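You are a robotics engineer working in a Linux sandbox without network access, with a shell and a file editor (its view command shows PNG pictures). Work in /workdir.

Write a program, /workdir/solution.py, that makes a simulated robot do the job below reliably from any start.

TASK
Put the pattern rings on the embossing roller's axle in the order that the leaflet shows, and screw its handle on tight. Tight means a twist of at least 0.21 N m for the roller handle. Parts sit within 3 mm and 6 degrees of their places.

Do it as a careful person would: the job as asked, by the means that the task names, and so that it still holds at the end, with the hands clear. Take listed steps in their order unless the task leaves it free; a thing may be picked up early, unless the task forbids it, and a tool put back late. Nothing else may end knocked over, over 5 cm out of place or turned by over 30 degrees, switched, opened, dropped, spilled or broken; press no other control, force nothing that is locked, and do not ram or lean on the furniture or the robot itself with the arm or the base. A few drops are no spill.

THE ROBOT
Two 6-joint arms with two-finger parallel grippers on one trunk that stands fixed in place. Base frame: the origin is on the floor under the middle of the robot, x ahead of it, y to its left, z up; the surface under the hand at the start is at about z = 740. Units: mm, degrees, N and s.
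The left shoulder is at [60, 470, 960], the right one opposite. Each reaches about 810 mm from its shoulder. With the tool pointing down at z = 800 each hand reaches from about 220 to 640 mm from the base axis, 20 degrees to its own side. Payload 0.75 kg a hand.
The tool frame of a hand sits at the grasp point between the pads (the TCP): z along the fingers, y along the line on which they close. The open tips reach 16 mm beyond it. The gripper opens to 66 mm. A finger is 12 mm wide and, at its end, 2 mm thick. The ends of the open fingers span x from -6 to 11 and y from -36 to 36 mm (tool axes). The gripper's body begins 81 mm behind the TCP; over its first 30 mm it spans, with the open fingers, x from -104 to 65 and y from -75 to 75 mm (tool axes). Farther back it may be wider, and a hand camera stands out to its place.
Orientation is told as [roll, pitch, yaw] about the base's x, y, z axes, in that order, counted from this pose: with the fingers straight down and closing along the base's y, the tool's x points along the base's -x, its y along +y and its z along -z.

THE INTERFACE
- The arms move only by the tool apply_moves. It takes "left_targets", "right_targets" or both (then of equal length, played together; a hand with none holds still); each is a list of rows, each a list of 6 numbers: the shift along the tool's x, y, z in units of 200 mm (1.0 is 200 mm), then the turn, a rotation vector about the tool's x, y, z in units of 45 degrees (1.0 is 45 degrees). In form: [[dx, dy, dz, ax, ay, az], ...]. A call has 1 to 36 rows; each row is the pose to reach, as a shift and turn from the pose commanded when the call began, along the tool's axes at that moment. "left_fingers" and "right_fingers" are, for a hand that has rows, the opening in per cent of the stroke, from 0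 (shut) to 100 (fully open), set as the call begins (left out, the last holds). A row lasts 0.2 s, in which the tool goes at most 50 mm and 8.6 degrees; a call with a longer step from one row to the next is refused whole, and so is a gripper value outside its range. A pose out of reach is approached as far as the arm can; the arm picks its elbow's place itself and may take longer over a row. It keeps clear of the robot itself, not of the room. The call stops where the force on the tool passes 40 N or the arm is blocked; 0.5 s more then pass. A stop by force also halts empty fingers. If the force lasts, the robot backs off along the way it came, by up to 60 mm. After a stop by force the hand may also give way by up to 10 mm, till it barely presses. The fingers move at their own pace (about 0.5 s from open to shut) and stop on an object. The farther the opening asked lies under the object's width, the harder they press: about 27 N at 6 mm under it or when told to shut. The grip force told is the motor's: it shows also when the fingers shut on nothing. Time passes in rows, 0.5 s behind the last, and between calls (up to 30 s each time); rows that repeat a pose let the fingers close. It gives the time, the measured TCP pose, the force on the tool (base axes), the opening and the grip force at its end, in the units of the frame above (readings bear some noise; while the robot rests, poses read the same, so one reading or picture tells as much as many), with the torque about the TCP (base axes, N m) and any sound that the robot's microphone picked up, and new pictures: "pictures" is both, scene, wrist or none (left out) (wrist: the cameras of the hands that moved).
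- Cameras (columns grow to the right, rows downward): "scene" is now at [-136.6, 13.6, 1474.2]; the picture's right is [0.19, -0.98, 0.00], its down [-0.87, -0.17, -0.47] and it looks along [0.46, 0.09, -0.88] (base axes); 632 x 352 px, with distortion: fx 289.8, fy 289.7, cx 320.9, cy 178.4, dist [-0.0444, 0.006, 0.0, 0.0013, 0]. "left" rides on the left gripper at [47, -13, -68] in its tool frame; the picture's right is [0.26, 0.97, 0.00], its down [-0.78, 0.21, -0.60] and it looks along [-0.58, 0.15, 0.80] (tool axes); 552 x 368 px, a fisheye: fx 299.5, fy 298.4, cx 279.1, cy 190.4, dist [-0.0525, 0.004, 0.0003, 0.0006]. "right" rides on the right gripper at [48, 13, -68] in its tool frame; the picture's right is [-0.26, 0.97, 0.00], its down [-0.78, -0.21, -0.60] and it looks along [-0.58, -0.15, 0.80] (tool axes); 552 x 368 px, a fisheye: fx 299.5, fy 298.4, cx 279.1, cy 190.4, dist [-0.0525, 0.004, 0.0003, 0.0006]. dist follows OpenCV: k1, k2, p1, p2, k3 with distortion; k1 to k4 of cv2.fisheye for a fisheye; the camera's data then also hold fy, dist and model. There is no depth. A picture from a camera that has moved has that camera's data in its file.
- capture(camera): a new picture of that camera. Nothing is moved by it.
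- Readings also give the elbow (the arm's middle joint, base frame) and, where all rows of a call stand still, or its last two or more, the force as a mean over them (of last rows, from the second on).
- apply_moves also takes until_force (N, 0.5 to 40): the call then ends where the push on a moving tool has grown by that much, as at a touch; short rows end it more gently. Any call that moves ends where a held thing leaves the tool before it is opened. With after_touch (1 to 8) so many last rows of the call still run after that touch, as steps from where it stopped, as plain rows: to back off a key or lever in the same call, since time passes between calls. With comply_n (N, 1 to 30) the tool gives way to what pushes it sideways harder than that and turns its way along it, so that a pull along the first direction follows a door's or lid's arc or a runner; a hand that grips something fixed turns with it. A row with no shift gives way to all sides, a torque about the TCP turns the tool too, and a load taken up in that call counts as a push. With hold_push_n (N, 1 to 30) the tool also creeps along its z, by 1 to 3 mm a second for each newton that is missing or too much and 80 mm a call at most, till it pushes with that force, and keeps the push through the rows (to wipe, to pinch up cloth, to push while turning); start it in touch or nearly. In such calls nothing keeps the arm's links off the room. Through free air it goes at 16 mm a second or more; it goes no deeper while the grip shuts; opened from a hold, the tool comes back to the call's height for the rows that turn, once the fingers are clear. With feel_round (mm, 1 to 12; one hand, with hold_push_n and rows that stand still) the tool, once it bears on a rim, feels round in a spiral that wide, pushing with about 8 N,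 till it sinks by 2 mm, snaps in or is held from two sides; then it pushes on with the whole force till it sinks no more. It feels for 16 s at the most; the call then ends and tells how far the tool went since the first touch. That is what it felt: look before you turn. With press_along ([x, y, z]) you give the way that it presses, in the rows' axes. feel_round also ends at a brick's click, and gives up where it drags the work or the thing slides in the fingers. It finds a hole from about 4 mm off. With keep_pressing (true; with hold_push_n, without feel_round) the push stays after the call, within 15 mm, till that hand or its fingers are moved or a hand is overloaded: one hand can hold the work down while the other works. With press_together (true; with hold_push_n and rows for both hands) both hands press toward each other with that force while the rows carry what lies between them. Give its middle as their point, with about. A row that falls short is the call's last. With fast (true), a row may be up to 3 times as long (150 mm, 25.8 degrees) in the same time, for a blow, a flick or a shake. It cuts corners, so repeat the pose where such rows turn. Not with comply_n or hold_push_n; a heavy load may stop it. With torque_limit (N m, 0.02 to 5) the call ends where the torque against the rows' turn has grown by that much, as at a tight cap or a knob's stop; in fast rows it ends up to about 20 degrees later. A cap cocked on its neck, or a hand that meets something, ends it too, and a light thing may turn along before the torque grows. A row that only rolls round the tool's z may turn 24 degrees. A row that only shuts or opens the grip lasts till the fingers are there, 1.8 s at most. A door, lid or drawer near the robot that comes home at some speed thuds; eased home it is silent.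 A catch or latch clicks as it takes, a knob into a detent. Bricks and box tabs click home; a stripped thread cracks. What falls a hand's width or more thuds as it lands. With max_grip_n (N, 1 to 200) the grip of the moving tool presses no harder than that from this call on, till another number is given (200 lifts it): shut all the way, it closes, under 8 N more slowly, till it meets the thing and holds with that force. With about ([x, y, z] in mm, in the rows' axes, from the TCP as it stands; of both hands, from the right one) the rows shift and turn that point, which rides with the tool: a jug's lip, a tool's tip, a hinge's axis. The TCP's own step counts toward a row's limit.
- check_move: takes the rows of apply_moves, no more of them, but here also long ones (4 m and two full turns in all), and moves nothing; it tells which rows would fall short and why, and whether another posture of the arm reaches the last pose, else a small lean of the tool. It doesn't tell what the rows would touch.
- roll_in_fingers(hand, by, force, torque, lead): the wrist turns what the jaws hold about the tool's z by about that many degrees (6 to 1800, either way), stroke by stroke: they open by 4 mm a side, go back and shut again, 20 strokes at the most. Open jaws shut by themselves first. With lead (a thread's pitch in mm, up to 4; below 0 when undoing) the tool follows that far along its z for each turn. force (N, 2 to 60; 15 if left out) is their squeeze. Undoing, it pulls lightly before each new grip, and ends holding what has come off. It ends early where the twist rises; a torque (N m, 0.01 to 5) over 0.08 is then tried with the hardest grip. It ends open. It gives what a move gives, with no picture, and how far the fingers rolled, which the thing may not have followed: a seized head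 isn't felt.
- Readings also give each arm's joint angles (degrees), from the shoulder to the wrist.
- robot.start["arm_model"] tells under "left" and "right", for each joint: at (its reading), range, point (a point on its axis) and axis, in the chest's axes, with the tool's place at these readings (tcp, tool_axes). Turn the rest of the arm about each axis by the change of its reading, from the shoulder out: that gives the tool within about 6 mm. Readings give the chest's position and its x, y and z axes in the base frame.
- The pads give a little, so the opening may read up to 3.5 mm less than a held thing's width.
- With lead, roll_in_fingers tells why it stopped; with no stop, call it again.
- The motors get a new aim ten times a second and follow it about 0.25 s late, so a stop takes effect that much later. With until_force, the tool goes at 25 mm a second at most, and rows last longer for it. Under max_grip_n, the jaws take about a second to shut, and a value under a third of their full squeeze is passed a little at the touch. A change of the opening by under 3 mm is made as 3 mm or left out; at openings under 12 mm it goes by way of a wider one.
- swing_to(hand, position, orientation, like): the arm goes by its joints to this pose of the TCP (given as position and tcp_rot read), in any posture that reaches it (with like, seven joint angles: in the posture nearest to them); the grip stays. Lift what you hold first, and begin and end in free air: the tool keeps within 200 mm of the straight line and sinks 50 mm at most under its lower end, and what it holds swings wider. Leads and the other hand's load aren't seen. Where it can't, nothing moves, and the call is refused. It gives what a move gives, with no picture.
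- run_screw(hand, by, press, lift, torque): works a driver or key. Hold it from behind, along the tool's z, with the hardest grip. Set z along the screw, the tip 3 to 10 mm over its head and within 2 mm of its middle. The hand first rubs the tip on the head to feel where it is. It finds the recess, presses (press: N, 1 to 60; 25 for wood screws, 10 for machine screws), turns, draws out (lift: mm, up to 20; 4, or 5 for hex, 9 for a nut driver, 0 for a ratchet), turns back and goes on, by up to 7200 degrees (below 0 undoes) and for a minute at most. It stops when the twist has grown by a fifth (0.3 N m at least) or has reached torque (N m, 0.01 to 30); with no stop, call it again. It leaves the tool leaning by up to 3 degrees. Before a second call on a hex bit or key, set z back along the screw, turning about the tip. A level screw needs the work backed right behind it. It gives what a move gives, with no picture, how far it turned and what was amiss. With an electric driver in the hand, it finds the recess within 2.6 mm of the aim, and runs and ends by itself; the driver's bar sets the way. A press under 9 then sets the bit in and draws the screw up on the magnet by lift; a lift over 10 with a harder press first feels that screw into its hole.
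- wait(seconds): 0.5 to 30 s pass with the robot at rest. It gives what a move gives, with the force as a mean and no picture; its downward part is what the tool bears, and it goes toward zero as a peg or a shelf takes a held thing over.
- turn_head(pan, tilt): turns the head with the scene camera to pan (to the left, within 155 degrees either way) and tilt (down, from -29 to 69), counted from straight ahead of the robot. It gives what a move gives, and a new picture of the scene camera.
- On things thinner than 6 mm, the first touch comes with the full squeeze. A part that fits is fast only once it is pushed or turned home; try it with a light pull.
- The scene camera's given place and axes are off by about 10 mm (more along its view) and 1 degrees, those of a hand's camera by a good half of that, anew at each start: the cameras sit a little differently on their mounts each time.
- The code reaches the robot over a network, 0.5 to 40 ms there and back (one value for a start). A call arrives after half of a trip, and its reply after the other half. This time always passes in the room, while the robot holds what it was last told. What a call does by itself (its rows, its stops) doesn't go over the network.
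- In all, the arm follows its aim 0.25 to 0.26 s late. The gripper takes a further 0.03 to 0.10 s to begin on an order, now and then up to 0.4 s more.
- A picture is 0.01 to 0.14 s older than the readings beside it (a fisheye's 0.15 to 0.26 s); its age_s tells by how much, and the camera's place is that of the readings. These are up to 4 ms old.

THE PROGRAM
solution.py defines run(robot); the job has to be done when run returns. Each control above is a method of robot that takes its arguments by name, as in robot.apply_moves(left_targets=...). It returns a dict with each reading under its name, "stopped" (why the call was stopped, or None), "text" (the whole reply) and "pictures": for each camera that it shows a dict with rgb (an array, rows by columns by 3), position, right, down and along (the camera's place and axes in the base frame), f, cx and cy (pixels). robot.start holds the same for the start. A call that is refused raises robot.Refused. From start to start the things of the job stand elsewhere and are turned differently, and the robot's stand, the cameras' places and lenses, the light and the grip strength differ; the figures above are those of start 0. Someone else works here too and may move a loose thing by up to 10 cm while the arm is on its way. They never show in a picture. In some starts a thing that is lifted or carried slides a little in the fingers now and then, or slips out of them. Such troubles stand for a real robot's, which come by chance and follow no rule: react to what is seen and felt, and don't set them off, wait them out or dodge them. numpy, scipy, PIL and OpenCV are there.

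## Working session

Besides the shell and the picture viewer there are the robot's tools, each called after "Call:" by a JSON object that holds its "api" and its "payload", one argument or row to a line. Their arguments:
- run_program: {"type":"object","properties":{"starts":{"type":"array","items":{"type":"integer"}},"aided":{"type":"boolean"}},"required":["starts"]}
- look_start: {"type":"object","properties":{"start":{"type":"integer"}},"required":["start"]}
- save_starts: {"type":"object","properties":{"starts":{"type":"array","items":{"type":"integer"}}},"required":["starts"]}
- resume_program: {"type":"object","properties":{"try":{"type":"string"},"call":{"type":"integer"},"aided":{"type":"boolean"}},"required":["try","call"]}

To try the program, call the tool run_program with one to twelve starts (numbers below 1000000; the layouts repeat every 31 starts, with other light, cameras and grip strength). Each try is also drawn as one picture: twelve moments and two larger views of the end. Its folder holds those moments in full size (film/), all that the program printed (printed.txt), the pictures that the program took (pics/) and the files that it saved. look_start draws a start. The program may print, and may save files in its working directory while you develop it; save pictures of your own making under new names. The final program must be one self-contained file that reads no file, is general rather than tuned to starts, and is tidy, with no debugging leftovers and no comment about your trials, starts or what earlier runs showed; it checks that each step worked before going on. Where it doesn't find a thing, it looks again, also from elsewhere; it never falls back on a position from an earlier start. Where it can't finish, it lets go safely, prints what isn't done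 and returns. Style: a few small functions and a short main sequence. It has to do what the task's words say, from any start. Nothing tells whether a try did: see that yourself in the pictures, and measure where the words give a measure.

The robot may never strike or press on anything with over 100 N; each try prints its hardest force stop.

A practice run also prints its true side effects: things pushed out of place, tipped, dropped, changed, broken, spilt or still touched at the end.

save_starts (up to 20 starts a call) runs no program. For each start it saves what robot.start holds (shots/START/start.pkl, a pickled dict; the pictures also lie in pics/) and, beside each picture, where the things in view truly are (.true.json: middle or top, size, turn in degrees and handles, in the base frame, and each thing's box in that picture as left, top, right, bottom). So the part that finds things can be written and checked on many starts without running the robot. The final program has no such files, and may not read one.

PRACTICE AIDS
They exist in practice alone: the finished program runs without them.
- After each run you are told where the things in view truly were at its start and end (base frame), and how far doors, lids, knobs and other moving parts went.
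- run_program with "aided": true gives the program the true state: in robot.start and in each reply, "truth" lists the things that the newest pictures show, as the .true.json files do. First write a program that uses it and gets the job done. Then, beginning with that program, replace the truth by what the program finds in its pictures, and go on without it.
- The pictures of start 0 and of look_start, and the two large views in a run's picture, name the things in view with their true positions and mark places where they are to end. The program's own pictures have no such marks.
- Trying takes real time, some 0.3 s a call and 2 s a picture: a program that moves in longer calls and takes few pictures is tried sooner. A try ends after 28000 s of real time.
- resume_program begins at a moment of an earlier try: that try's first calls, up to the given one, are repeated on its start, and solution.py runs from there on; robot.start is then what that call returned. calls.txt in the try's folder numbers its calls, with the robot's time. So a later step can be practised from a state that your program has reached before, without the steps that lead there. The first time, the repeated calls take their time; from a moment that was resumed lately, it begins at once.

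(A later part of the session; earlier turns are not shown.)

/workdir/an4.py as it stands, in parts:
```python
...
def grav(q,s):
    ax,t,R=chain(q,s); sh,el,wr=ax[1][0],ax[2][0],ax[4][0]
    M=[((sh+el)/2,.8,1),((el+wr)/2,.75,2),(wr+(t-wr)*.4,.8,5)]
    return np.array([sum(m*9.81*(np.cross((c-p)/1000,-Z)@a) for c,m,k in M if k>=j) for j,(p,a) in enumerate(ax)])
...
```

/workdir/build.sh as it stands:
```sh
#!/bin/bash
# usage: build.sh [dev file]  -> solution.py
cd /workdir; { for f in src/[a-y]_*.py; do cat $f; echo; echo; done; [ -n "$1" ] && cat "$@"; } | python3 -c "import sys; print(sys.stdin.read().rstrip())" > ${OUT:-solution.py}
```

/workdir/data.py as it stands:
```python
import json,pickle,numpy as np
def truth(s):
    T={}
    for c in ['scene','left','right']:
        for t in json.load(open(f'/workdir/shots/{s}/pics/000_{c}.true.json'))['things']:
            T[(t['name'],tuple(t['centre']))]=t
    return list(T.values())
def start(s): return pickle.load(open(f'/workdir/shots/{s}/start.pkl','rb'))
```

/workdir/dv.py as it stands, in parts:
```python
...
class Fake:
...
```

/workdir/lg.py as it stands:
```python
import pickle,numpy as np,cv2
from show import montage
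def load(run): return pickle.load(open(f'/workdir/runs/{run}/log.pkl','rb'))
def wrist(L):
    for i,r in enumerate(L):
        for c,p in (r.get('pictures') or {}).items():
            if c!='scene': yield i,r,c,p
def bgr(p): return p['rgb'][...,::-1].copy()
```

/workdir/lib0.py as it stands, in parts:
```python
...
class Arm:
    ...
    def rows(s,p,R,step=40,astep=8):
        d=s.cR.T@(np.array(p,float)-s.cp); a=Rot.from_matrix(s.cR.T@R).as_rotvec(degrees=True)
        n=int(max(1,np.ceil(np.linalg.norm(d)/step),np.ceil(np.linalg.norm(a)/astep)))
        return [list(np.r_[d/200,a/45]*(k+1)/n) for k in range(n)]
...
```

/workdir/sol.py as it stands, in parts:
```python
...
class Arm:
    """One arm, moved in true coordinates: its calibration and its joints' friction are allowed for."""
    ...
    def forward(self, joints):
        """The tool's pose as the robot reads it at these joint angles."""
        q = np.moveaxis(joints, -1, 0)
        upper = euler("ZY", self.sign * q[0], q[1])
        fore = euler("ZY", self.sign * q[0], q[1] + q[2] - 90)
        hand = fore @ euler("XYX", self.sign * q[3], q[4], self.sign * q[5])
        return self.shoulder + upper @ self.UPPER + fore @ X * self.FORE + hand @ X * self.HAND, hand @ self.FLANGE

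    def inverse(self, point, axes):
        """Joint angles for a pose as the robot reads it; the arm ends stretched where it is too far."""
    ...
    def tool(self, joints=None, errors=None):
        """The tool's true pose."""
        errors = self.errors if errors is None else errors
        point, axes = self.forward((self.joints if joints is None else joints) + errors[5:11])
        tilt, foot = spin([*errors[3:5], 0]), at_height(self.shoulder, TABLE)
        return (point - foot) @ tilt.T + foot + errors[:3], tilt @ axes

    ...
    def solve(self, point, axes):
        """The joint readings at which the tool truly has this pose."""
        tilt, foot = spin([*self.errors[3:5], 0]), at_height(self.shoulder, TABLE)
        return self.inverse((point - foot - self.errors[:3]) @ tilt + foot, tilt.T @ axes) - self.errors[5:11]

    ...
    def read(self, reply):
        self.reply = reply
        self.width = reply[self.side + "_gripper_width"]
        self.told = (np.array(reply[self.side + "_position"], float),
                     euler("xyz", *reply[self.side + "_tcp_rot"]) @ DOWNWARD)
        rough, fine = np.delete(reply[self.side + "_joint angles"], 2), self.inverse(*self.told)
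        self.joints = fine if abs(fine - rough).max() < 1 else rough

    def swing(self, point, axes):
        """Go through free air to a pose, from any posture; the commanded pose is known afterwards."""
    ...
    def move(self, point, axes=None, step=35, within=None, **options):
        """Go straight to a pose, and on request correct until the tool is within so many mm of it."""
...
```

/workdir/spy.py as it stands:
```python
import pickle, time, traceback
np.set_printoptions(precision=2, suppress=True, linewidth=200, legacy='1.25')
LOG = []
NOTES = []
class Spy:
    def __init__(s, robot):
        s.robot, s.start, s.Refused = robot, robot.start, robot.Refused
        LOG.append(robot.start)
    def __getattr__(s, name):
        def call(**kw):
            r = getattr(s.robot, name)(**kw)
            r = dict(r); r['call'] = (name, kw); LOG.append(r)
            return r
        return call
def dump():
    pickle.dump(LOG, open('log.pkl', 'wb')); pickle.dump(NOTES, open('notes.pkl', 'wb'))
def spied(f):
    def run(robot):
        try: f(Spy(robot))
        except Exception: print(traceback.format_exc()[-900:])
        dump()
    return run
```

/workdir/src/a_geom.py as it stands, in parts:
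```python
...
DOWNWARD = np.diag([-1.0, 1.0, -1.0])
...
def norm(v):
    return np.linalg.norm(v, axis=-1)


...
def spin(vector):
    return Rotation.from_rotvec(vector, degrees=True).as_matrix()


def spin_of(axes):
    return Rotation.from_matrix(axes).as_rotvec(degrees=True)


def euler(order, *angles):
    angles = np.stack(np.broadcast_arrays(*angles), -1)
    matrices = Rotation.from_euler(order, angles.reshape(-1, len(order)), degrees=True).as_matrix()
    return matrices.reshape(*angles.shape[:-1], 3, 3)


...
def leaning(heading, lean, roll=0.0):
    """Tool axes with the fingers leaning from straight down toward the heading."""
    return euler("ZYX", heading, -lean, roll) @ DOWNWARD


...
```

Call:
{"api": "run_program", "payload": {
  "starts": [6,26],
  "aided": true
}}

```text
start 6: the program ran to its end; ended at 239 s after 172 calls; force stops 0; side effects: none; picture: runs/009_start6/film.png
truly, at the start (base frame, mm): guide ring middle [540.0, -6.0, 744.0], turned 102.0 degrees; spacer ring middle [362.0, -27.0, 745.0], turned 48.0 degrees; fluted ring middle [369.0, 211.0, 744.0], turned -149.0 degrees; ribbed ring middle [484.0, -192.0, 747.0], turned -92.0 degrees; beaded ring middle [502.0, 180.0, 745.0], turned -138.0 degrees; quilted ring middle [460.0, 79.0, 751.0], turned 123.0 degrees; beaded ring middle [285.0, -216.0, 745.0], turned -99.0 degrees; ribbed ring middle [341.0, -109.0, 747.0], turned -130.0 degrees; fluted ring middle [518.0, -355.0, 744.0], turned 150.0 degrees; spacer ring middle [281.0, 161.0, 745.0], turned -58.0 degrees; guide ring middle [494.0, -109.0, 744.0], turned 35.0 degrees; roller handle middle [386.0, -226.0, 754.0], turned 17.0 degrees; roller axle middle [440.0, -40.0, 845.0], turned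 -90.0 degrees; pink macaron box inner wall middle [362.0, -438.0, 741.0], turned to 0.0 degrees (shut 90.0, open 0.0); short pillar middle [396.0, 410.0, 796.0], turned -90.0 degrees; sugar rose middle [292.0, 410.0, 781.0], turned -90.0 degrees
truly, at the end (base frame, mm): guide ring middle [540.0, -6.0, 744.0], turned 102.0 degrees; spacer ring middle [362.0, -27.0, 745.0], turned 48.0 degrees; fluted ring middle [369.0, 211.0, 744.0], turned -149.0 degrees; ribbed ring middle [484.0, -192.0, 747.0], turned -92.0 degrees; beaded ring middle [502.0, 180.0, 745.0], turned -138.0 degrees; quilted ring middle [460.0, 79.0, 751.0], turned 123.0 degrees; beaded ring middle [285.0, -216.0, 745.0], turned -99.0 degrees; ribbed ring middle [341.0, -109.0, 747.0], turned -130.0 degrees; fluted ring middle [518.0, -355.0, 744.0], turned 150.0 degrees; spacer ring middle [281.0, 161.0, 745.0], turned -58.0 degrees; guide ring middle [494.0, -109.0, 744.0], turned 35.0 degrees; roller handle middle [386.0, -226.0, 754.0], turned 17.0 degrees; heart topper middle [344.0, 435.0, 796.0], turned -90.0 degrees; sugar rose middle [292.0, 410.0, 781.0], turned -90.0 degrees; sugar rose middle [292.0, 460.0, 781.0], turned -90.0 degrees; short pillar middle [396.0, 410.0, 796.0], turned -90.0 degrees
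truly, parts that move: pink macaron box inner wall turns from 90 (shut) to 0 (open) degrees: 0 at the start, 0 to 0 on the way, 0 at the end; pink macaron box wall top turns from 90 (shut) to 0 (open) degrees: -0 at the start, -0 to -0 on the way, -0 at the end; pink macaron box right front ear turns from 90 (shut) to 0 (open) degrees: -0 at the start, -0 to -0 on the way, -0 at the end; pink macaron box front wall turns from 90 (shut) to 0 (open) degrees: -0 at the start, -0 to -0 on the way, -0 at the end
11 99 [array([-2.09,  1.43,  1.54, -1.59, -2.  ,  2.58]), array([-0.17,  2.02,  0.46, -4.08, -1.56,  4.52])]
axle [435.  -37.5 942. ] 5.942134255733071 [440.0, -40.0, 845.0]

start 26: the program ran to its end; ended at 253 s after 179 calls; force stops 0; side effects: none; picture: runs/009_start26/film.png
truly, at the start (base frame, mm): guide ring middle [366.0, 187.0, 744.0], turned 129.0 degrees; spacer ring middle [581.0, 71.0, 745.0], turned 92.0 degrees; fluted ring middle [523.0, -170.0, 744.0], turned -70.0 degrees; ribbed ring middle [371.0, -326.0, 747.0], turned 151.0 degrees; beaded ring middle [617.0, -16.0, 745.0], turned -148.0 degrees; quilted ring middle [619.0, -122.0, 751.0], turned 15.0 degrees; beaded ring middle [538.0, -283.0, 745.0], turned -50.0 degrees; ribbed ring middle [371.0, -98.0, 747.0], turned -154.0 degrees; fluted ring middle [624.0, -218.0, 744.0], turned -97.0 degrees; spacer ring middle [580.0, 201.0, 745.0], turned -159.0 degrees; guide ring middle [390.0, 48.0, 744.0], turned -21.0 degrees; roller handle middle [431.0, -201.0, 754.0], turned -128.0 degrees; roller axle middle [540.0, -40.0, 845.0], turned -90.0 degrees; pink macaron box inner wall middle [462.0, -438.0, 741.0], turned to 0.0 degrees (shut 90.0, open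 0.0); sugar rose middle [392.0, 410.0, 781.0], turned -90.0 degrees; pink macaron box right front ear middle [366.0, -491.0, 741.0], turned to -0.0 degrees (shut 90.0, open 0.0)
truly, at the end (base frame, mm): guide ring middle [366.0, 187.0, 744.0], turned 129.0 degrees; spacer ring middle [581.0, 71.0, 745.0], turned 92.0 degrees; fluted ring middle [523.0, -170.0, 744.0], turned -70.0 degrees; ribbed ring middle [371.0, -326.0, 747.0], turned 151.0 degrees; beaded ring middle [617.0, -16.0, 745.0], turned -148.0 degrees; quilted ring middle [619.0, -122.0, 751.0], turned 15.0 degrees; beaded ring middle [538.0, -283.0, 745.0], turned -50.0 degrees; ribbed ring middle [371.0, -98.0, 747.0], turned -154.0 degrees; fluted ring middle [624.0, -218.0, 744.0], turned -97.0 degrees; spacer ring middle [580.0, 201.0, 745.0], turned -159.0 degrees; guide ring middle [390.0, 48.0, 744.0], turned -21.0 degrees; roller handle middle [431.0, -201.0, 754.0], turned -128.0 degrees; roller axle middle [540.0, -40.0, 845.0], turned -90.0 degrees; sugar rose middle [392.0, 410.0, 781.0], turned -90.0 degrees; sugar rose middle [392.0, 460.0, 781.0], turned -90.0 degrees; heart topper middle [444.0, 435.0, 796.0], turned -90.0 degrees
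truly, parts that move: pink macaron box inner wall turns from 90 (shut) to 0 (open) degrees: 0 at the start, 0 to 0 on the way, 0 at the end; pink macaron box right front ear turns from 90 (shut) to 0 (open) degrees: -0 at the start, -0 to -0 on the way, -0 at the end; pink macaron box wall top turns from 90 (shut) to 0 (open) degrees: -0 at the start, -0 to -0 on the way, -0 at the end; pink macaron box front wall turns from 90 (shut) to 0 (open) degrees: -0 at the start, -0 to -0 on the way, -0 at the end
11 108 [array([-0.37, -0.86,  0.59,  4.19, -1.48, -6.93]), array([ 0.44, -0.81, -2.14, -0.33,  5.02,  1.82])]
axle [540. -40. 942.] 6.156945422340357 [540.0, -40.0, 845.0]
```

```bash
cd /workdir && cat > t8.py <<'EOF'
from dv import *
run=sys.argv[1]; L=load(run); N=pickle.load(open(f'runs/{run}/notes.pkl','rb'))
for k,(_,a,b,p,R,E,play,sag) in enumerate(N):
    side='left' if 'left_targets' in L[a]['call'][1] else 'right'; arm=Arm(Fake(L[0]),side); arm.errors=E; out=[]
    for r in L[a:b]:
        arm.read(r); P,A=arm.tool(); out.append('%.1f/%.1f'%(norm(P-p),norm(spin_of(A.T@R))))
    print(k,' '.join(out),play,sag)
    if k in (11,12,13,17):
        for r in L[a:b]: arm.read(r); print('     ',arm.joints-arm.solve(p,R),len(r['call'][1][side+'_targets']))
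EOF
python3 t8.py 009_start26
```

```text
0 3.2/0.6 2.9/0.6 0.8/0.3 1.0/0.3 2.2/0.3 [0.09 0.86 0.36 0.09 0.29 0.1 ] [ 0.01 -1.45 -0.06  0.32 -0.4  -0.26]
1 2.5/0.3 1.1/0.5 1.3/0.5 1.0/0.4 0.5/0.2 [0.09 0.99 0.48 0.11 0.24 0.14] [-0.13 -1.14 -0.84  0.08 -0.41 -0.  ]
2 3.4/0.6 2.5/0.3 2.6/0.6 1.2/0.4 1.4/0.3 [0.22 0.86 0.28 0.21 0.12 0.24] [ 0.   -1.21 -0.56  0.02 -0.47  0.13]
3 3.4/0.3 2.7/0.5 2.7/0.4 3.5/0.4 1.7/0.4 [0.12 0.8  0.28 0.09 0.18 0.1 ] [-0.16 -1.48 -0.3  -0.05 -0.49 -0.12]
4 1.7/0.4 1.3/0.2 1.4/0.5 0.6/0.3 2.2/0.4 [0.12 0.84 0.28 0.09 0.12 0.1 ] [-0.13 -1.49 -0.21  0.28  0.02 -0.15]
5 2.2/0.4 2.3/0.4 2.5/0.4 1.2/0.2 1.9/0.4 [0.15 1.   0.51 0.09 0.14 0.1 ] [-0.04 -1.33 -0.39 -0.01  0.22  0.07]
6 1.9/0.2 2.2/0.3 0.8/0.2 1.1/0.3 1.4/0.4 [0.15 0.92 0.29 0.12 0.12 0.1 ] [-0.05 -1.17 -0.37 -0.02 -0.16 -0.13]
7 1.6/0.2 1.8/0.4 2.9/0.3 0.3/0.3 1.3/0.3 [0.13 0.85 0.31 0.27 0.12 0.12] [-0.05 -1.14 -0.65 -0.5  -0.13  0.5 ]
8 1.8/0.5 2.2/0.5 1.4/1.2 0.7/0.3 1.0/0.2 [0.09 0.87 0.4  0.09 0.29 0.1 ] [-0.07 -1.09 -0.52 -0.19 -0.06  0.14]
9 3.3/0.4 3.1/0.2 3.2/0.3 1.0/0.2 1.9/0.5 [0.11 0.85 0.49 0.09 0.3  0.24] [-0.02 -1.2  -0.41  0.39 -0.09  0.12]
10 0.6/0.4 0.7/0.3 1.9/0.4 1.2/0.6 0.9/0.6 [0.1  0.88 0.41 0.1  0.12 0.1 ] [-0.02 -1.18 -0.61 -0.13 -0.42 -0.06]
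11 1.2/0.3 1.5/0.2 1.3/0.2 1.3/0.5 1.1/0.3 [0.1  0.78 0.29 0.24 0.12 0.24] [-0.02 -1.11 -0.58 -0.07 -0.3   0.07]
      [-0.02  0.11 -0.17  0.16 -0.15 -0.33] 2
      [-0.01 -0.22  0.14  0.04 -0.14  0.01] 2
      [ 0.01 -0.14 -0.02 -0.26  0.24  0.11] 2
      [ 0.01  0.05 -0.04 -0.26 -0.33  0.5 ] 2
      [-0.    0.06 -0.03  0.07  0.26 -0.16] 2
12 1.0/0.3 0.8/0.3 2.2/0.7 1.6/0.6 2.0/0.4 [0.11 0.81 0.28 0.09 0.12 0.14] [-0.09 -1.09 -0.75  0.34 -0.18 -0.05]
      [ 0.1  -0.01  0.06 -0.22 -0.36  0.3 ] 2
      [ 0.01  0.02  0.03  0.18 -0.27 -0.09] 2
      [-0.01  0.01 -0.09 -0.52  0.68  0.13] 2
      [-0.03 -0.04 -0.06  0.07 -0.23  0.38] 2
      [-0.04 -0.03  0.24  0.41  0.07 -0.3 ] 2
13 2.1/0.6 1.1/0.3 0.4/0.2 0.9/0.3 0.8/0.3 [0.1  0.81 0.32 0.09 0.12 0.17] [-0.1  -1.09 -0.65  0.19 -0.16 -0.04]
      [ 0.02 -0.02 -0.02  0.23 -0.48 -0.04] 2
      [-0.01 -0.02 -0.01 -0.17  0.31  0.11] 2
      [ 0.01 -0.03  0.04  0.17 -0.03  0.09] 2
      [ 0.04  0.   -0.04  0.14 -0.09  0.14] 2
      [-0.01  0.09 -0.09 -0.16  0.19 -0.07] 2
14 1.3/0.2 1.0/0.3 1.5/0.3 0.7/0.3 2.6/0.4 [0.16 0.81 0.41 0.14 0.24 0.17] [-0.05 -1.07 -0.76  0.34 -0.12 -0.1 ]
15 1.1/0.6 1.0/0.5 1.0/0.3 1.5/0.4 0.3/0.4 [0.13 0.74 0.29 0.09 0.12 0.1 ] [-0.03 -1.19 -0.65 -0.07  0.13 -0.34]
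16 1.5/0.4 1.9/0.3 0.7/0.1 0.6/0.1 0.7/0.2 [0.17 0.75 0.52 0.27 0.4  0.32] [-0.2  -1.23 -0.31  0.34 -0.27 -0.42]
17 1.2/0.4 2.6/0.6 1.8/0.4 0.8/0.5 1.7/0.2 [0.15 0.77 0.44 0.2  0.12 0.21] [-0.15 -1.04 -0.83  0.25  0.02 -0.35]
      [ 0.03 -0.16  0.33  0.44 -0.38 -0.52] 2
      [-0.1  -0.05  0.12 -0.61  0.22  0.82] 2
      [-0.05 -0.07  0.   -0.03 -0.35 -0.04] 2
      [-0.03  0.08 -0.23  0.52  0.35 -0.78] 2
      [ 0.02 -0.01  0.28  0.19 -0.18 -0.23] 2
18 1.8/0.3 1.8/0.4 0.5/0.5 0.7/0.3 1.5/0.2 [0.18 0.79 0.42 0.27 0.12 0.32] [-0.1  -1.14 -0.7   0.11 -0.11 -0.01]
19 2.5/0.2 2.2/0.3 1.7/0.3 0.6/0.2 1.3/0.2 [0.16 0.77 0.3  0.19 0.12 0.12] [-0.25 -1.16 -0.48  0.55 -0.26 -0.53]
20 2.0/0.4 2.0/0.4 1.7/0.2 1.6/0.3 0.3/0.4 [0.09 0.87 0.33 0.09 0.21 0.1 ] [-0.17 -1.22 -0.34  0.03  0.03  0.  ]
21 3.2/0.4 0.6/0.3 1.1/0.2 1.1/0.3 2.1/0.5 [0.12 0.82 0.37 0.09 0.12 0.16] [-0.1  -1.15 -0.63  0.14 -0.3   0.03]
22 3.4/0.3 1.7/0.1 2.6/0.4 0.5/0.2 0.4/0.4 [0.14 0.81 0.43 0.27 0.12 0.12] [-0.11 -1.14 -0.56  0.02 -0.12 -0.56]
23 3.3/0.6 3.8/0.4 2.4/0.2 1.3/0.2 1.7/0.5 [0.09 0.84 0.48 0.09 0.12 0.1 ] [-0.19 -1.11 -0.8   0.43  0.05 -0.53]
24 3.9/0.6 2.9/0.7 1.0/0.8 [0.12 0.83 0.52 0.09 0.12 0.29] [-0.25 -0.9  -0.5   0.17 -0.23 -0.11]
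25 2.2/0.3 2.0/0.4 0.6/0.2 [0.14 0.64 0.38 0.18 0.12 0.1 ] [-0.17 -1.   -0.49  0.25 -0.11 -0.14]
26 0.9/0.3 [0.14 0.64 0.38 0.18 0.12 0.1 ] [-0.06 -0.91 -0.66  0.52  0.23 -0.43]
27 2.8/0.3 0.8/0.4 [0.14 0.61 0.31 0.09 0.12 0.1 ] [-0.3  -0.8  -0.81  0.34  0.22 -0.41]
```

```bash
cd /workdir && cat >> dv.py <<'EOF'
def commands(L,side):
    """tracked command (joints) and reading per call of this arm"""
    arm=Arm(Fake(L[0]),side); cp=None; out=[]
    for i,r in enumerate(L[1:],1):
        name,kw=r['call']
        if name=='swing_to' and kw['hand']==side: cp,cR=np.array(kw['position']),euler('xyz',*kw['orientation'])@DOWNWARD
        elif name=='apply_moves' and side+'_targets' in kw and cp is not None:
            t=np.array(kw[side+'_targets'][-1]); cp=cp+cR@t[:3]*200; cR=cR@spin(t[3:]*45)
        else: continue
        arm.read(r)
        if r['stopped']: cp,cR=arm.told
        out.append((i,arm.inverse(cp,cR),arm.joints.copy(),r))
    return out
EOF
python3 - <<'EOF'
from dv import *
L=load('009_start26'); C=commands(L,'right')
for (i0,u0,q0,r0),(i,u,q,r) in list(zip(C,C[1:]))[66:100]:
    print(i,'du',u-u0,'dq',q-q0,'lag',u-q,'%.1f'%(r['clock']-r0['clock']))
EOF
```

```text
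85 du [ 0.   -0.05  0.24  0.58 -0.28 -0.13] dq [ 0.   -0.02  0.23  1.23 -0.22 -0.87] lag [ 0.01 -1.96 -0.12 -0.1  -0.35  0.04] 1.0
86 du [0. 0. 0. 0. 0. 0.] dq [ 0.01 -0.02  0.02 -0.02  0.    0.02] lag [-0.   -1.94 -0.14 -0.08 -0.36  0.01] 0.7
87 du [ -0.32  -8.38 -15.59  -1.98  28.68   1.94] dq [ -0.24  -8.81 -14.09  -2.07  28.12   1.99] lag [-0.08 -1.51 -1.64  0.    0.21 -0.03] 1.7
88 du [ 0.24  2.19 -0.72  0.39 -0.   -0.42] dq [ 0.07  1.06 -1.33  0.18  0.17 -0.32] lag [ 0.09 -0.37 -1.03  0.21  0.04 -0.12] 1.0
89 du [-0.   -1.74  1.16 -0.   -0.61  0.31] dq [ 0.   -0.04 -0.01  0.46 -0.17 -0.08] lag [ 0.09 -2.07  0.14 -0.25 -0.4   0.27] 0.9
90 du [ 0.   -0.57  0.62 -0.17  0.    0.19] dq [ 0.03 -0.59  0.68 -0.22  0.02  0.1 ] lag [ 0.06 -2.05  0.08 -0.2  -0.42  0.36] 0.9
91 du [-0.17  1.7  -1.17 -0.2  -0.   -0.  ] dq [ 0.02 -0.01 -0.19 -0.71 -0.19  0.75] lag [-0.13 -0.34 -0.9   0.3  -0.22 -0.4 ] 0.9
92 du [0. 0. 0. 0. 0. 0.] dq [-0.01  0.04 -0.1   0.01  0.06 -0.01] lag [-0.12 -0.38 -0.8   0.3  -0.29 -0.39] 0.7
93 du [-0.04 -4.6   9.78  0.78 -5.78 -0.52] dq [-0.01 -2.92  8.87  0.73 -5.67 -0.49] lag [-0.16 -2.05  0.11  0.34 -0.4  -0.43] 1.2
94 du [-0.03 -0.    0.03 -0.3   0.   -0.3 ] dq [-0.16 -0.08  0.34  0.31 -0.44 -0.96] lag [-0.02 -1.97 -0.2  -0.27  0.05  0.23] 0.9
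95 du [ 0.31  1.7  -0.97 -0.44  0.61  0.86] dq [ 0.22 -0.   -0.15 -0.47  0.74  0.98] lag [ 0.07 -0.27 -1.02 -0.23 -0.09  0.1 ] 0.9
96 du [-0.25  0.08 -0.16 -0.   -0.61 -0.53] dq [ 0.01  0.06 -0.17 -0.27 -0.57 -0.46] lag [-0.18 -0.25 -1.02  0.04 -0.12  0.03] 1.0
97 du [-0.09  0.02  0.    0.54  0.52  0.33] dq [-0.16  0.07 -0.1   0.61  0.69  0.32] lag [-0.12 -0.3  -0.91 -0.02 -0.29  0.04] 1.0
98 du [ 0.    0.09 -0.22 -0.43 -0.58 -0.51] dq [-0.03  0.2  -0.29 -0.07 -0.49 -0.65] lag [-0.09 -0.41 -0.85 -0.39 -0.39  0.18] 0.9
99 du [-0.   -1.76  0.82 -0.16  0.4   0.53] dq [ 0.   -0.33  0.31 -0.12  0.01  0.34] lag [-0.09 -1.83 -0.34 -0.43 -0.01  0.37] 1.0
100 du [ 0.    1.65 -0.69 -0.    0.14  0.  ] dq [ 0.02  0.09 -0.16 -0.31  0.38  0.1 ] lag [-0.11 -0.27 -0.87 -0.13 -0.25  0.27] 0.9
101 du [-0.    0.14  0.    0.37 -0.49 -0.21] dq [ 0.    0.19 -0.03  0.   -0.58  0.4 ] lag [-0.11 -0.32 -0.85  0.24 -0.17 -0.33] 0.9
102 du [ 0.   -1.56  0.57  0.26  0.58 -0.5 ] dq [-0.01  0.01  0.01  0.33  0.59 -0.66] lag [-0.1  -1.89 -0.29  0.16 -0.18 -0.17] 0.9
103 du [ 0.27  1.63 -0.75 -0.63 -0.43  0.79] dq [ 0.19  0.06 -0.12 -0.38 -0.55  0.61] lag [-0.02 -0.32 -0.93 -0.08 -0.06  0.01] 1.0
104 du [-0.27  0.   -0.06  0.47  0.61 -0.5 ] dq [-0.09  0.03 -0.03  0.41  0.09 -0.39] lag [-0.2  -0.35 -0.96 -0.02  0.46 -0.11] 0.9
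105 du [ 0.   -1.57  0.   -0.35  0.27 -0.  ] dq [-0.02 -0.02 -0.12 -0.7   0.95  0.22] lag [-0.18 -1.9  -0.84  0.33 -0.22 -0.32] 0.9
106 du [ 0.    0.    0.64  0.69 -0.93  0.09] dq [-0.01 -0.05  0.03  0.59 -0.91  0.25] lag [-0.17 -1.85 -0.23  0.42 -0.24 -0.48] 1.0
107 du [ 0.17  1.58  0.06  0.    0.48 -0.38] dq [-0.02  0.01  0.3   0.34  0.3  -0.67] lag [ 0.02 -0.28 -0.48  0.09 -0.06 -0.19] 0.9
108 du [ 0.05  0.15 -0.58 -0.24 -0.65  0.57] dq [ 0.06  0.13 -0.05 -0.18 -0.88  0.25] lag [ 0.   -0.27 -1.01  0.03  0.18  0.13] 0.9
109 du [ 0.   -0.   -0.   -0.23  0.73 -0.  ] dq [-0.03  0.    0.01 -0.4   0.8   0.15] lag [ 0.03 -0.27 -1.02  0.2   0.11 -0.02] 0.9
110 du [ 0.    0.    0.    0.4  -0.56 -0.28] dq [ 0.02 -0.01  0.04  0.34 -0.35 -0.02] lag [ 0.01 -0.26 -1.06  0.26 -0.1  -0.28] 1.0
111 du [ 0.    0.02  0.02 -0.34  0.   -0.  ] dq [ 0.03  0.03 -0.07 -0.03 -0.06  0.05] lag [-0.02 -0.27 -0.97 -0.05 -0.04 -0.33] 0.9
112 du [-0.23 -0.    0.59 -0.14  0.28 -0.09] dq [-0.05  0.09 -0.05 -0.29  0.28 -0.21] lag [-0.2  -0.36 -0.33  0.11 -0.04 -0.21] 0.9
113 du [ 0.46 -1.79  0.34 -0.   -0.53  0.81] dq [ 0.17 -0.05  0.11  0.27 -0.38  0.25] lag [ 0.1  -2.1  -0.11 -0.16 -0.19  0.35] 1.0
114 du [ 0.09 -0.2   0.22 -0.08  0.35  0.22] dq [ 0.09 -0.39  0.47 -0.1   0.01  0.31] lag [ 0.11 -1.9  -0.36 -0.15  0.14  0.26] 0.9
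115 du [ 0.    1.82 -0.86 -0.25  0.08 -0.  ] dq [ 0.07  0.16 -0.04 -0.61  0.1   0.46] lag [ 0.03 -0.24 -1.18  0.21  0.12 -0.2 ] 0.9
116 du [-0.29  0.03 -0.21  0.52 -0.   -0.56] dq [-0.05  0.06 -0.21  0.2   0.15 -0.2 ] lag [-0.21 -0.26 -1.17  0.53 -0.03 -0.57] 0.9
117 du [ 0.   -1.67 -0.    0.15 -0.33 -0.36] dq [ 0.01 -0.04 -0.35  0.2   0.01 -0.65] lag [-0.22 -1.88 -0.82  0.48 -0.37 -0.27] 1.0
118 du [-0.02 -0.15  0.5   0.    0.81  0.65] dq [-0.12 -0.07 -0.01  0.53  0.55  0.16] lag [-0.12 -1.96 -0.31 -0.04 -0.11  0.21] 0.9
```

```bash
cd /workdir && cat > e6.py <<'EOF'
@spied
def run(robot):
    arm = Arm(robot, 'right'); p = np.array([380, -300, 950.]); R = leaning(28, 35)
    arm.move(np.array([300, -400, 1050.]), leaning(16, 0)); arm.swing(p, R)
    def rel(d, n=1, hold=0):
        d = np.array(d, float); rows = [list(np.r_[R.T @ d * (k + 1) / n / 200, 0, 0, 0]) for k in range(n)]
        robot.apply_moves(right_targets=rows + rows[-1:] * hold)
    for k in range(10): rel([0.02 * (-1) ** k, 0, 0])
    for k in range(8): rel([0, 0, 0])
    for k in range(14): rel([0, 0, -2])
    for k in range(14): rel([-.47, .88, 0])
    for k in range(12): rel([0, 0, 30 * (-1) ** k], 2)
    for k in range(12): rel([0, 0, 30 * (-1) ** k], 8, 3)
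    for k in range(3): robot.wait(seconds=3)
EOF
./build.sh spy.py e6.py
```

```text
(no output)
```

Call:
{"api": "run_program", "payload": {
  "starts": [26]
}}

```text
start 26: the program ran to its end; ended at 92 s after 75 calls; force stops 0; side effects: none; picture: runs/010_start26/film.png
truly, at the start (base frame, mm): guide ring middle [366.0, 187.0, 744.0], turned 129.0 degrees; spacer ring middle [581.0, 71.0, 745.0], turned 92.0 degrees; fluted ring middle [523.0, -170.0, 744.0], turned -70.0 degrees; ribbed ring middle [371.0, -326.0, 747.0], turned 151.0 degrees; beaded ring middle [617.0, -16.0, 745.0], turned -148.0 degrees; quilted ring middle [619.0, -122.0, 751.0], turned 15.0 degrees; beaded ring middle [538.0, -283.0, 745.0], turned -50.0 degrees; ribbed ring middle [371.0, -98.0, 747.0], turned -154.0 degrees; fluted ring middle [624.0, -218.0, 744.0], turned -97.0 degrees; spacer ring middle [580.0, 201.0, 745.0], turned -159.0 degrees; guide ring middle [390.0, 48.0, 744.0], turned -21.0 degrees; roller handle middle [431.0, -201.0, 754.0], turned -128.0 degrees; roller axle middle [540.0, -40.0, 845.0], turned -90.0 degrees; pink macaron box inner wall middle [462.0, -438.0, 741.0], turned to 0.0 degrees (shut 90.0, open 0.0); sugar rose middle [392.0, 410.0, 781.0], turned -90.0 degrees; pink macaron box right front ear middle [366.0, -491.0, 741.0], turned to -0.0 degrees (shut 90.0, open 0.0)
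truly, at the end (base frame, mm): guide ring middle [366.0, 187.0, 744.0], turned 129.0 degrees; spacer ring middle [581.0, 71.0, 745.0], turned 92.0 degrees; fluted ring middle [523.0, -170.0, 744.0], turned -70.0 degrees; ribbed ring middle [371.0, -326.0, 747.0], turned 151.0 degrees; beaded ring middle [617.0, -16.0, 745.0], turned -148.0 degrees; quilted ring middle [619.0, -122.0, 751.0], turned 15.0 degrees; beaded ring middle [538.0, -283.0, 745.0], turned -50.0 degrees; ribbed ring middle [371.0, -98.0, 747.0], turned -154.0 degrees; fluted ring middle [624.0, -218.0, 744.0], turned -97.0 degrees; spacer ring middle [580.0, 201.0, 745.0], turned -159.0 degrees; guide ring middle [390.0, 48.0, 744.0], turned -21.0 degrees; roller handle middle [431.0, -201.0, 754.0], turned -128.0 degrees; pink macaron box inner wall middle [462.0, -438.0, 741.0], turned to 0.0 degrees (shut 90.0, open 0.0); pink macaron box wall top middle [462.0, -465.0, 741.0], turned to -0.0 degrees (shut 90.0, open 0.0); pink macaron box right front ear middle [366.0, -491.0, 741.0], turned to -0.0 degrees (shut 90.0, open 0.0); pink macaron box front wall middle [462.0, -493.0, 741.0], turned to -0.0 degrees (shut 90.0, open 0.0)
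truly, parts that move: pink macaron box inner wall turns from 90 (shut) to 0 (open) degrees: 0 at the start, 0 to 0 on the way, 0 at the end; pink macaron box right front ear turns from 90 (shut) to 0 (open) degrees: -0 at the start, -0 to -0 on the way, -0 at the end; pink macaron box wall top turns from 90 (shut) to 0 (open) degrees: -0 at the start, -0 to -0 on the way, -0 at the end; pink macaron box front wall turns from 90 (shut) to 0 (open) degrees: -0 at the start, -0 to -0 on the way, -0 at the end
```

```bash
cd /workdir && python3 - <<'EOF'
from dv import *
L=load('010_start26'); C=commands(L,'right'); arm=Arm(Fake(L[0]),'right')
for i,u,q,r in C:
    p,A=arm.forward(u); arm.read(r)
    print(i,'lag',u-q,'dp',(arm.told[0]-p)@euler('Z',28),spin_of(arm.told[1]@A.T)@euler('Z',28), np.delete(r['right_joint angles'],2)) if i<45 or i%2 else None
for r in L[-3:]: print(r['right_position'],r['right_tcp_rot'])
EOF
```

```text
2 lag [ 0.07 -0.11 -0.02  0.41 -0.27 -0.48] dp [-0.85 -1.07 -1.38] [-0.08  0.4  -0.26] [ 27.9 -14.  133.2  -0.3  25.    0.3]
3 lag [ 0.12 -0.14 -0.05  0.21 -0.2  -0.18] dp [-0.87 -1.06 -1.68] [-0.08  0.4  -0.16] [ 27.9 -13.9 133.2  -0.3  24.9   0.2]
4 lag [ 0.1  -0.17 -0.03  0.24 -0.3  -0.22] dp [-1.03 -0.98 -1.88] [-0.08  0.5  -0.16] [ 27.9 -13.9 133.2  -0.3  24.9   0.2]
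5 lag [ 0.01 -0.19 -0.08  0.36 -0.24 -0.39] dp [-1.08 -0.61 -2.18] [-0.08  0.5  -0.16] [ 27.9 -13.9 133.3  -0.3  24.9   0.2]
6 lag [ 0.03 -0.19 -0.12  0.34 -0.19 -0.37] dp [-1.2  -0.66 -2.38] [-0.08  0.5  -0.16] [ 27.9 -13.9 133.3  -0.3  24.9   0.2]
7 lag [ 0.02 -0.19 -0.14  0.34 -0.17 -0.38] dp [-1.22 -0.65 -2.48] [-0.08  0.5  -0.16] [ 27.9 -13.9 133.3  -0.3  24.9   0.2]
8 lag [ 0.01 -0.2  -0.17  0.36 -0.13 -0.39] dp [-1.29 -0.61 -2.68] [-0.08  0.5  -0.16] [ 27.9 -13.9 133.3  -0.3  24.9   0.2]
9 lag [ 0.04 -0.25 -0.1   0.32 -0.25 -0.33] dp [-1.26 -0.74 -2.78] [-0.08  0.6  -0.16] [ 27.9 -13.9 133.3  -0.3  24.9   0.2]
10 lag [ 0.04 -0.26 -0.14  0.33 -0.2  -0.35] dp [-1.33 -0.7  -2.98] [-0.08  0.6  -0.16] [ 27.9 -13.9 133.4  -0.3  24.9   0.2]
11 lag [ 0.02 -0.25 -0.17  0.35 -0.18 -0.38] dp [-1.44 -0.65 -3.08] [-0.08  0.6  -0.16] [ 27.9 -13.9 133.4  -0.3  24.9   0.2]
12 lag [ 0.02 -0.26 -0.18  0.34 -0.16 -0.37] dp [-1.42 -0.66 -3.18] [-0.08  0.6  -0.16] [ 27.9 -13.9 133.4  -0.3  24.9   0.2]
13 lag [ 0.03 -0.25 -0.22  0.33 -0.14 -0.35] dp [-1.56 -0.7  -3.28] [-0.08  0.6  -0.16] [ 27.9 -13.9 133.4  -0.3  24.9   0.2]
14 lag [ 0.03 -0.26 -0.23  0.33 -0.11 -0.35] dp [-1.56 -0.7  -3.38] [-0.08  0.6  -0.16] [ 27.9 -13.9 133.4  -0.3  24.8   0.2]
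15 lag [ 0.02 -0.29 -0.18  0.34 -0.24 -0.38] dp [-1.65 -0.65 -3.48] [-0.08  0.7  -0.16] [ 27.9 -13.9 133.4  -0.3  24.8   0.2]
16 lag [ 0.02 -0.3  -0.19  0.34 -0.21 -0.38] dp [-1.65 -0.65 -3.58] [-0.08  0.7  -0.16] [ 27.9 -13.9 133.4  -0.3  24.8   0.2]
17 lag [ 0.01 -0.29 -0.22  0.36 -0.19 -0.4 ] dp [-1.73 -0.6  -3.68] [-0.08  0.7  -0.16] [ 27.9 -13.9 133.5  -0.3  24.8   0.2]
18 lag [ 0.01 -0.29 -0.22  0.36 -0.19 -0.4 ] dp [-1.73 -0.6  -3.68] [-0.08  0.7  -0.16] [ 27.9 -13.9 133.5  -0.3  24.8   0.2]
19 lag [ 0.   -0.28 -0.25  0.37 -0.17 -0.42] dp [-1.82 -0.56 -3.78] [-0.08  0.7  -0.16] [ 27.9 -13.9 133.5  -0.3  24.8   0.2]
20 lag [ 0.   -0.3  -0.26  0.38 -0.15 -0.42] dp [-1.82 -0.56 -3.88] [-0.08  0.7  -0.16] [ 28.  -13.8 133.5  -0.3  24.8   0.2]
21 lag [ 0.08 -0.08 -0.02 -0.   -0.6   0.15] dp [-1.82 -0.47 -1.88] [-0.08  0.7   0.04] [ 28.  -13.8 133.5  -0.2  24.8   0. ]
22 lag [ 0.06  0.02  0.1   0.01 -0.52  0.12] dp [-0.92 -0.4  -0.28] [-0.08  0.4   0.04] [ 28.  -13.7 133.5  -0.2  24.3   0. ]
23 lag [ 0.07 -0.08  0.08 -0.11 -0.41  0.16] dp [-0.7  -0.32 -0.78] [ 0.   0.4 -0. ] [ 28.  -13.3 133.8  -0.1  23.7   0. ]
24 lag [ 0.1  -0.16  0.05 -0.14 -0.29  0.21] dp [-0.57 -0.41 -1.28] [ 0.   0.4 -0. ] [ 28.  -13.  134.   -0.1  23.2   0.1]
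25 lag [ 0.09 -0.22  0.02 -0.13 -0.2   0.19] dp [-0.48 -0.37 -1.68] [ 0.   0.4 -0. ] [ 28.  -12.7 134.2  -0.1  22.6   0.1]
26 lag [ 0.01 -0.16  0.1   0.09 -0.34  0.01] dp [-0.43 -0.19 -1.08] [-0.08  0.4   0.04] [ 28.  -12.5 134.4  -0.1  22.3  -0.1]
27 lag [-0.04 -0.16  0.17  0.17 -0.4  -0.11] dp [-0.25  0.02 -0.78] [-0.08  0.4   0.04] [ 28.  -12.3 134.5  -0.1  21.9  -0.1]
28 lag [ 0.01 -0.16  0.15  0.09 -0.38  0.01] dp [-0.3  -0.2  -0.89] [-0.08  0.4   0.04] [ 28.  -12.  134.8  -0.1  21.4  -0.1]
29 lag [ 0.   -0.27  0.09  0.11 -0.22 -0.02] dp [-0.21 -0.16 -1.59] [-0.08  0.4   0.04] [ 28.  -11.7 135.   -0.1  20.9  -0.1]
30 lag [-0.03 -0.09  0.21  0.16 -0.52 -0.1 ] dp [-0.29 -0.02 -0.29] [-0.08  0.4   0.04] [ 28.  -11.6 135.2  -0.1  20.5  -0.1]
31 lag [-0.07 -0.2   0.25  0.58 -0.45 -0.68] dp [ 0.1  -0.26 -0.59] [-0.08  0.4  -0.16] [ 28.  -11.2 135.3  -0.3  20.    0.2]
32 lag [-0.03 -0.13  0.04  0.53 -0.32 -0.61] dp [-0.71 -0.42 -1.19] [-0.08  0.4  -0.16] [ 28.  -11.  135.6  -0.3  19.6   0.3]
33 lag [-0.04 -0.17  0.11  0.56 -0.34 -0.64] dp [-0.39 -0.38 -1.09] [-0.08  0.4  -0.16] [ 28.  -10.7 135.8  -0.3  19.2   0.3]
34 lag [-0.1  -0.11  0.26  0.68 -0.55 -0.8 ] dp [-0.08 -0.12 -0.19] [-0.08  0.4  -0.16] [ 28.  -10.5 135.9  -0.3  18.8   0.3]
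35 lag [ 0.01 -0.13  0.21  0.46 -0.58 -0.52] dp [-0.46 -0.57 -0.69] [-0.08  0.5  -0.16] [ 28.2 -10.5 135.9  -0.8  18.8   0.9]
36 lag [-0.06 -0.1   0.09  0.56 -0.49 -0.66] dp [-0.92 -0.31 -1.09] [-0.08  0.5  -0.16] [ 28.4 -10.5 136.   -1.2  18.8   1.5]
37 lag [ 0.17 -0.13  0.12  0.14 -0.59 -0.08] dp [-1.01 -1.26 -1.29] [-0.08  0.6  -0.16] [ 28.4 -10.5 136.   -1.2  18.8   1.5]
38 lag [ 0.23 -0.16  0.08  0.   -0.52  0.1 ] dp [-1.08 -1.54 -1.59] [-0.08  0.6  -0.16] [ 28.7 -10.5 136.1  -1.6  18.8   2.1]
39 lag [ 0.07 -0.12  0.04  0.28 -0.52 -0.3 ] dp [-1.3  -0.83 -1.59] [-0.08  0.6  -0.16] [ 29.  -10.5 136.1  -2.2  18.8   2.9]
40 lag [ 0.06 -0.1  -0.03  0.29 -0.48 -0.31] dp [-1.54 -0.79 -1.79] [-0.08  0.6  -0.16] [ 29.3 -10.5 136.1  -2.8  18.8   3.7]
41 lag [ 0.22 -0.1  -0.06 -0.2  -0.44  0.37] dp [-1.62 -1.3  -1.89] [-0.08  0.6  -0.06] [ 29.4 -10.5 136.1  -3.   18.8   4. ]
42 lag [ 0.07 -0.12 -0.01  0.11 -0.48 -0.21] dp [-1.44 -0.69 -1.79] [ 0.   0.6 -0.2] [ 29.8 -10.5 136.1  -3.6  18.8   5. ]
43 lag [ 0.18 -0.12 -0.03  0.02 -0.45  0.05] dp [-1.47 -1.33 -1.89] [-0.08  0.6  -0.16] [ 29.9 -10.5 136.1  -3.8  18.7   5.2]
44 lag [ 0.14 -0.14 -0.06 -0.09 -0.4   0.19] dp [-1.53 -0.94 -2.09] [-0.08  0.6  -0.06] [ 30.2 -10.5 136.1  -4.4  18.7   5.9]
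45 lag [ 0.05 -0.12 -0.06  0.23 -0.43 -0.26] dp [-1.59 -0.77 -1.99] [-0.08  0.6  -0.16] [ 30.5 -10.5 136.2  -4.9  18.7   6.7]
47 lag [ 0.16 -0.12 -0.1  -0.16 -0.37  0.27] dp [-1.67 -1.02 -2.19] [-0.08  0.6  -0.06] [ 30.8 -10.5 136.2  -5.5  18.7   7.5]
49 lag [-0.08 -0.97 -0.93  0.6  -0.03 -0.66] dp [ -5.16  -0.7  -12.28] [-0.24  1.9  -0.17] [ 31.3 -13.3 133.8  -5.1  25.2   7.3]
51 lag [-0.25 -0.86 -0.78  0.77 -0.31 -0.96] dp [ -5.1    0.06 -11.08] [-0.24  1.9  -0.17] [ 31.5 -13.4 133.7  -5.3  25.5   7.6]
53 lag [-0.24 -1.   -1.15  0.73  0.21 -0.84] dp [ -5.72   0.16 -13.38] [-0.25  1.9  -0.07] [ 31.5 -13.3 134.   -5.3  25.    7.6]
55 lag [-0.33 -0.74 -1.05  1.   -0.17 -1.15] dp [ -6.17   0.17 -11.78] [-0.33  1.9  -0.13] [ 31.5 -13.5 133.9  -5.3  25.4   7.6]
57 lag [-0.25 -1.05 -0.8   0.68 -0.1  -0.8 ] dp [ -4.65   0.27 -11.98] [-0.25  1.9  -0.07] [ 31.5 -13.2 133.7  -5.2  25.3   7.4]
59 lag [-0.17 -0.95 -0.83  0.43 -0.15 -0.42] dp [ -4.96   0.1  -11.68] [-0.25  1.9   0.03] [ 31.4 -13.3 133.7  -4.9  25.4   7. ]
61 lag [-0.03 -0.9  -0.73  0.48 -0.29 -0.51] dp [ -4.81  -0.89 -11.08] [-0.24  1.9  -0.17] [ 31.3 -13.3 133.6  -4.9  25.5   7.1]
63 lag [-0.18 -1.07 -0.71  0.58 -0.16 -0.65] dp [ -4.34  -0.01 -11.68] [-0.25  1.9  -0.07] [ 31.4 -13.2 133.6  -5.   25.4   7.2]
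65 lag [-0.16 -1.13 -0.76  0.31 -0.03 -0.23] dp [ -4.29   0.3  -12.18] [-0.25  1.9   0.13] [ 31.4 -13.1 133.7  -4.8  25.3   6.9]
67 lag [-0.03 -0.87 -0.88  0.12 -0.16  0.05] dp [ -5.29  -0.3  -11.58] [-0.25  1.9   0.13] [ 31.2 -13.4 133.8  -4.6  25.3   6.5]
69 lag [-0.03 -0.91 -0.79  0.24 -0.21 -0.13] dp [ -4.93  -0.49 -11.38] [-0.25  1.9   0.03] [ 31.3 -13.3 133.7  -4.9  25.3   6.9]
71 lag [-0.01 -1.17 -0.72  0.38 -0.03 -0.33] dp [ -4.04  -0.73 -12.18] [-0.25  1.9  -0.07] [ 31.2 -13.1 133.6  -4.7  25.3   6.8]
[375.2, -287.2, 929.4] [-0.1, -35.7, 28.0]
[374.9, -287.4, 928.9] [-0.1, -35.6, 28.0]
[374.6, -287.2, 928.5] [-0.2, -35.6, 28.1]
```

```bash
cd /workdir && cat > t9.py <<'EOF'
from dv import *
from an4 import grav
for run in sys.argv[1:]:
  L=load(run)
  for side in('left','right'):
    C=commands(L,side); D=[];arm=Arm(Fake(L[0]),side)
    for (i0,u0,q0,r0),(i,u,q,r) in zip(C,C[1:]):
        if r['call'][0]!='apply_moves' or r['stopped']: continue
        rows=np.array(r['call'][1][side+'_targets']); p,A=arm.forward(u0)
        if not rows.any(): continue
        U=np.array([u0]+[arm.inverse(p+A@t[:3]*200,A@spin(t[3:]*45)) for t in rows])
        # how far each joint was driven one way at the end
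        dU=np.diff(U,axis=0); run_=np.zeros(6)
        for j in range(6):
            d=dU[:,j][abs(dU[:,j])>1e-4]
            if len(d):
                k=len(d)
                while k>0 and d[k-1]*d[-1]>0: k-=1
                run_[j]=d[k:].sum()
        D.append((run_,u-q,grav(q,arm.sign)))
    if len(D)<30: continue
    Rn,lag,G=map(np.array,zip(*D)); print(run,side,len(D))
    for j in range(6):
        m=abs(Rn[:,j])>[.7,2.2,1.6,1.2,1.2,1.2][j]; s=np.sign(Rn[m,j]); y=lag[m,j]
        A=np.c_[s*0+1,s]; x=np.linalg.lstsq(A,y,rcond=None)[0]; t=''
        if j in(1,2):
            g=G[m,j]; B=np.c_[s>0,(s>0)*g,s<0,(s<0)*g]; z=np.linalg.lstsq(B,y,rcond=None)[0]; t=f'{z} {np.std(y-B@z):.2f} G {g.min():.1f} {g.max():.1f}'
        print('  ',j+1,m.sum(),x,'%.2f'%np.std(y-A@x),t)
EOF
python3 t9.py 009_start6 009_start26
```

```text
009_start6 right 137
   1 17 [0.04 0.17] 0.07 
   2 27 [-0.89  0.61] 0.33 [ 0.26 -0.09 -0.38 -0.25] 0.14 G 0.4 7.7
   3 31 [-0.41  0.35] 0.28 [-0.28  0.06 -0.69 -0.02] 0.28 G 2.3 3.8
   4 25 [-0.22  0.32] 0.45 
   5 32 [-0.14  0.19] 0.30 
   6 32 [0.19 0.24] 0.61 
009_start26 right 141
   1 15 [-0.07  0.15] 0.13 
   2 34 [-0.96  0.61] 0.38 [ 0.15 -0.07 -0.27 -0.23] 0.18 G 0.4 8.2
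   3 31 [-0.51  0.48] 0.34 [-0.08  0.01 -0.56 -0.12] 0.34 G 2.4 3.8
   4 16 [0.18 0.17] 0.28 
   5 32 [-0.05  0.21] 0.26 
   6 23 [-0.1   0.19] 0.28 
```

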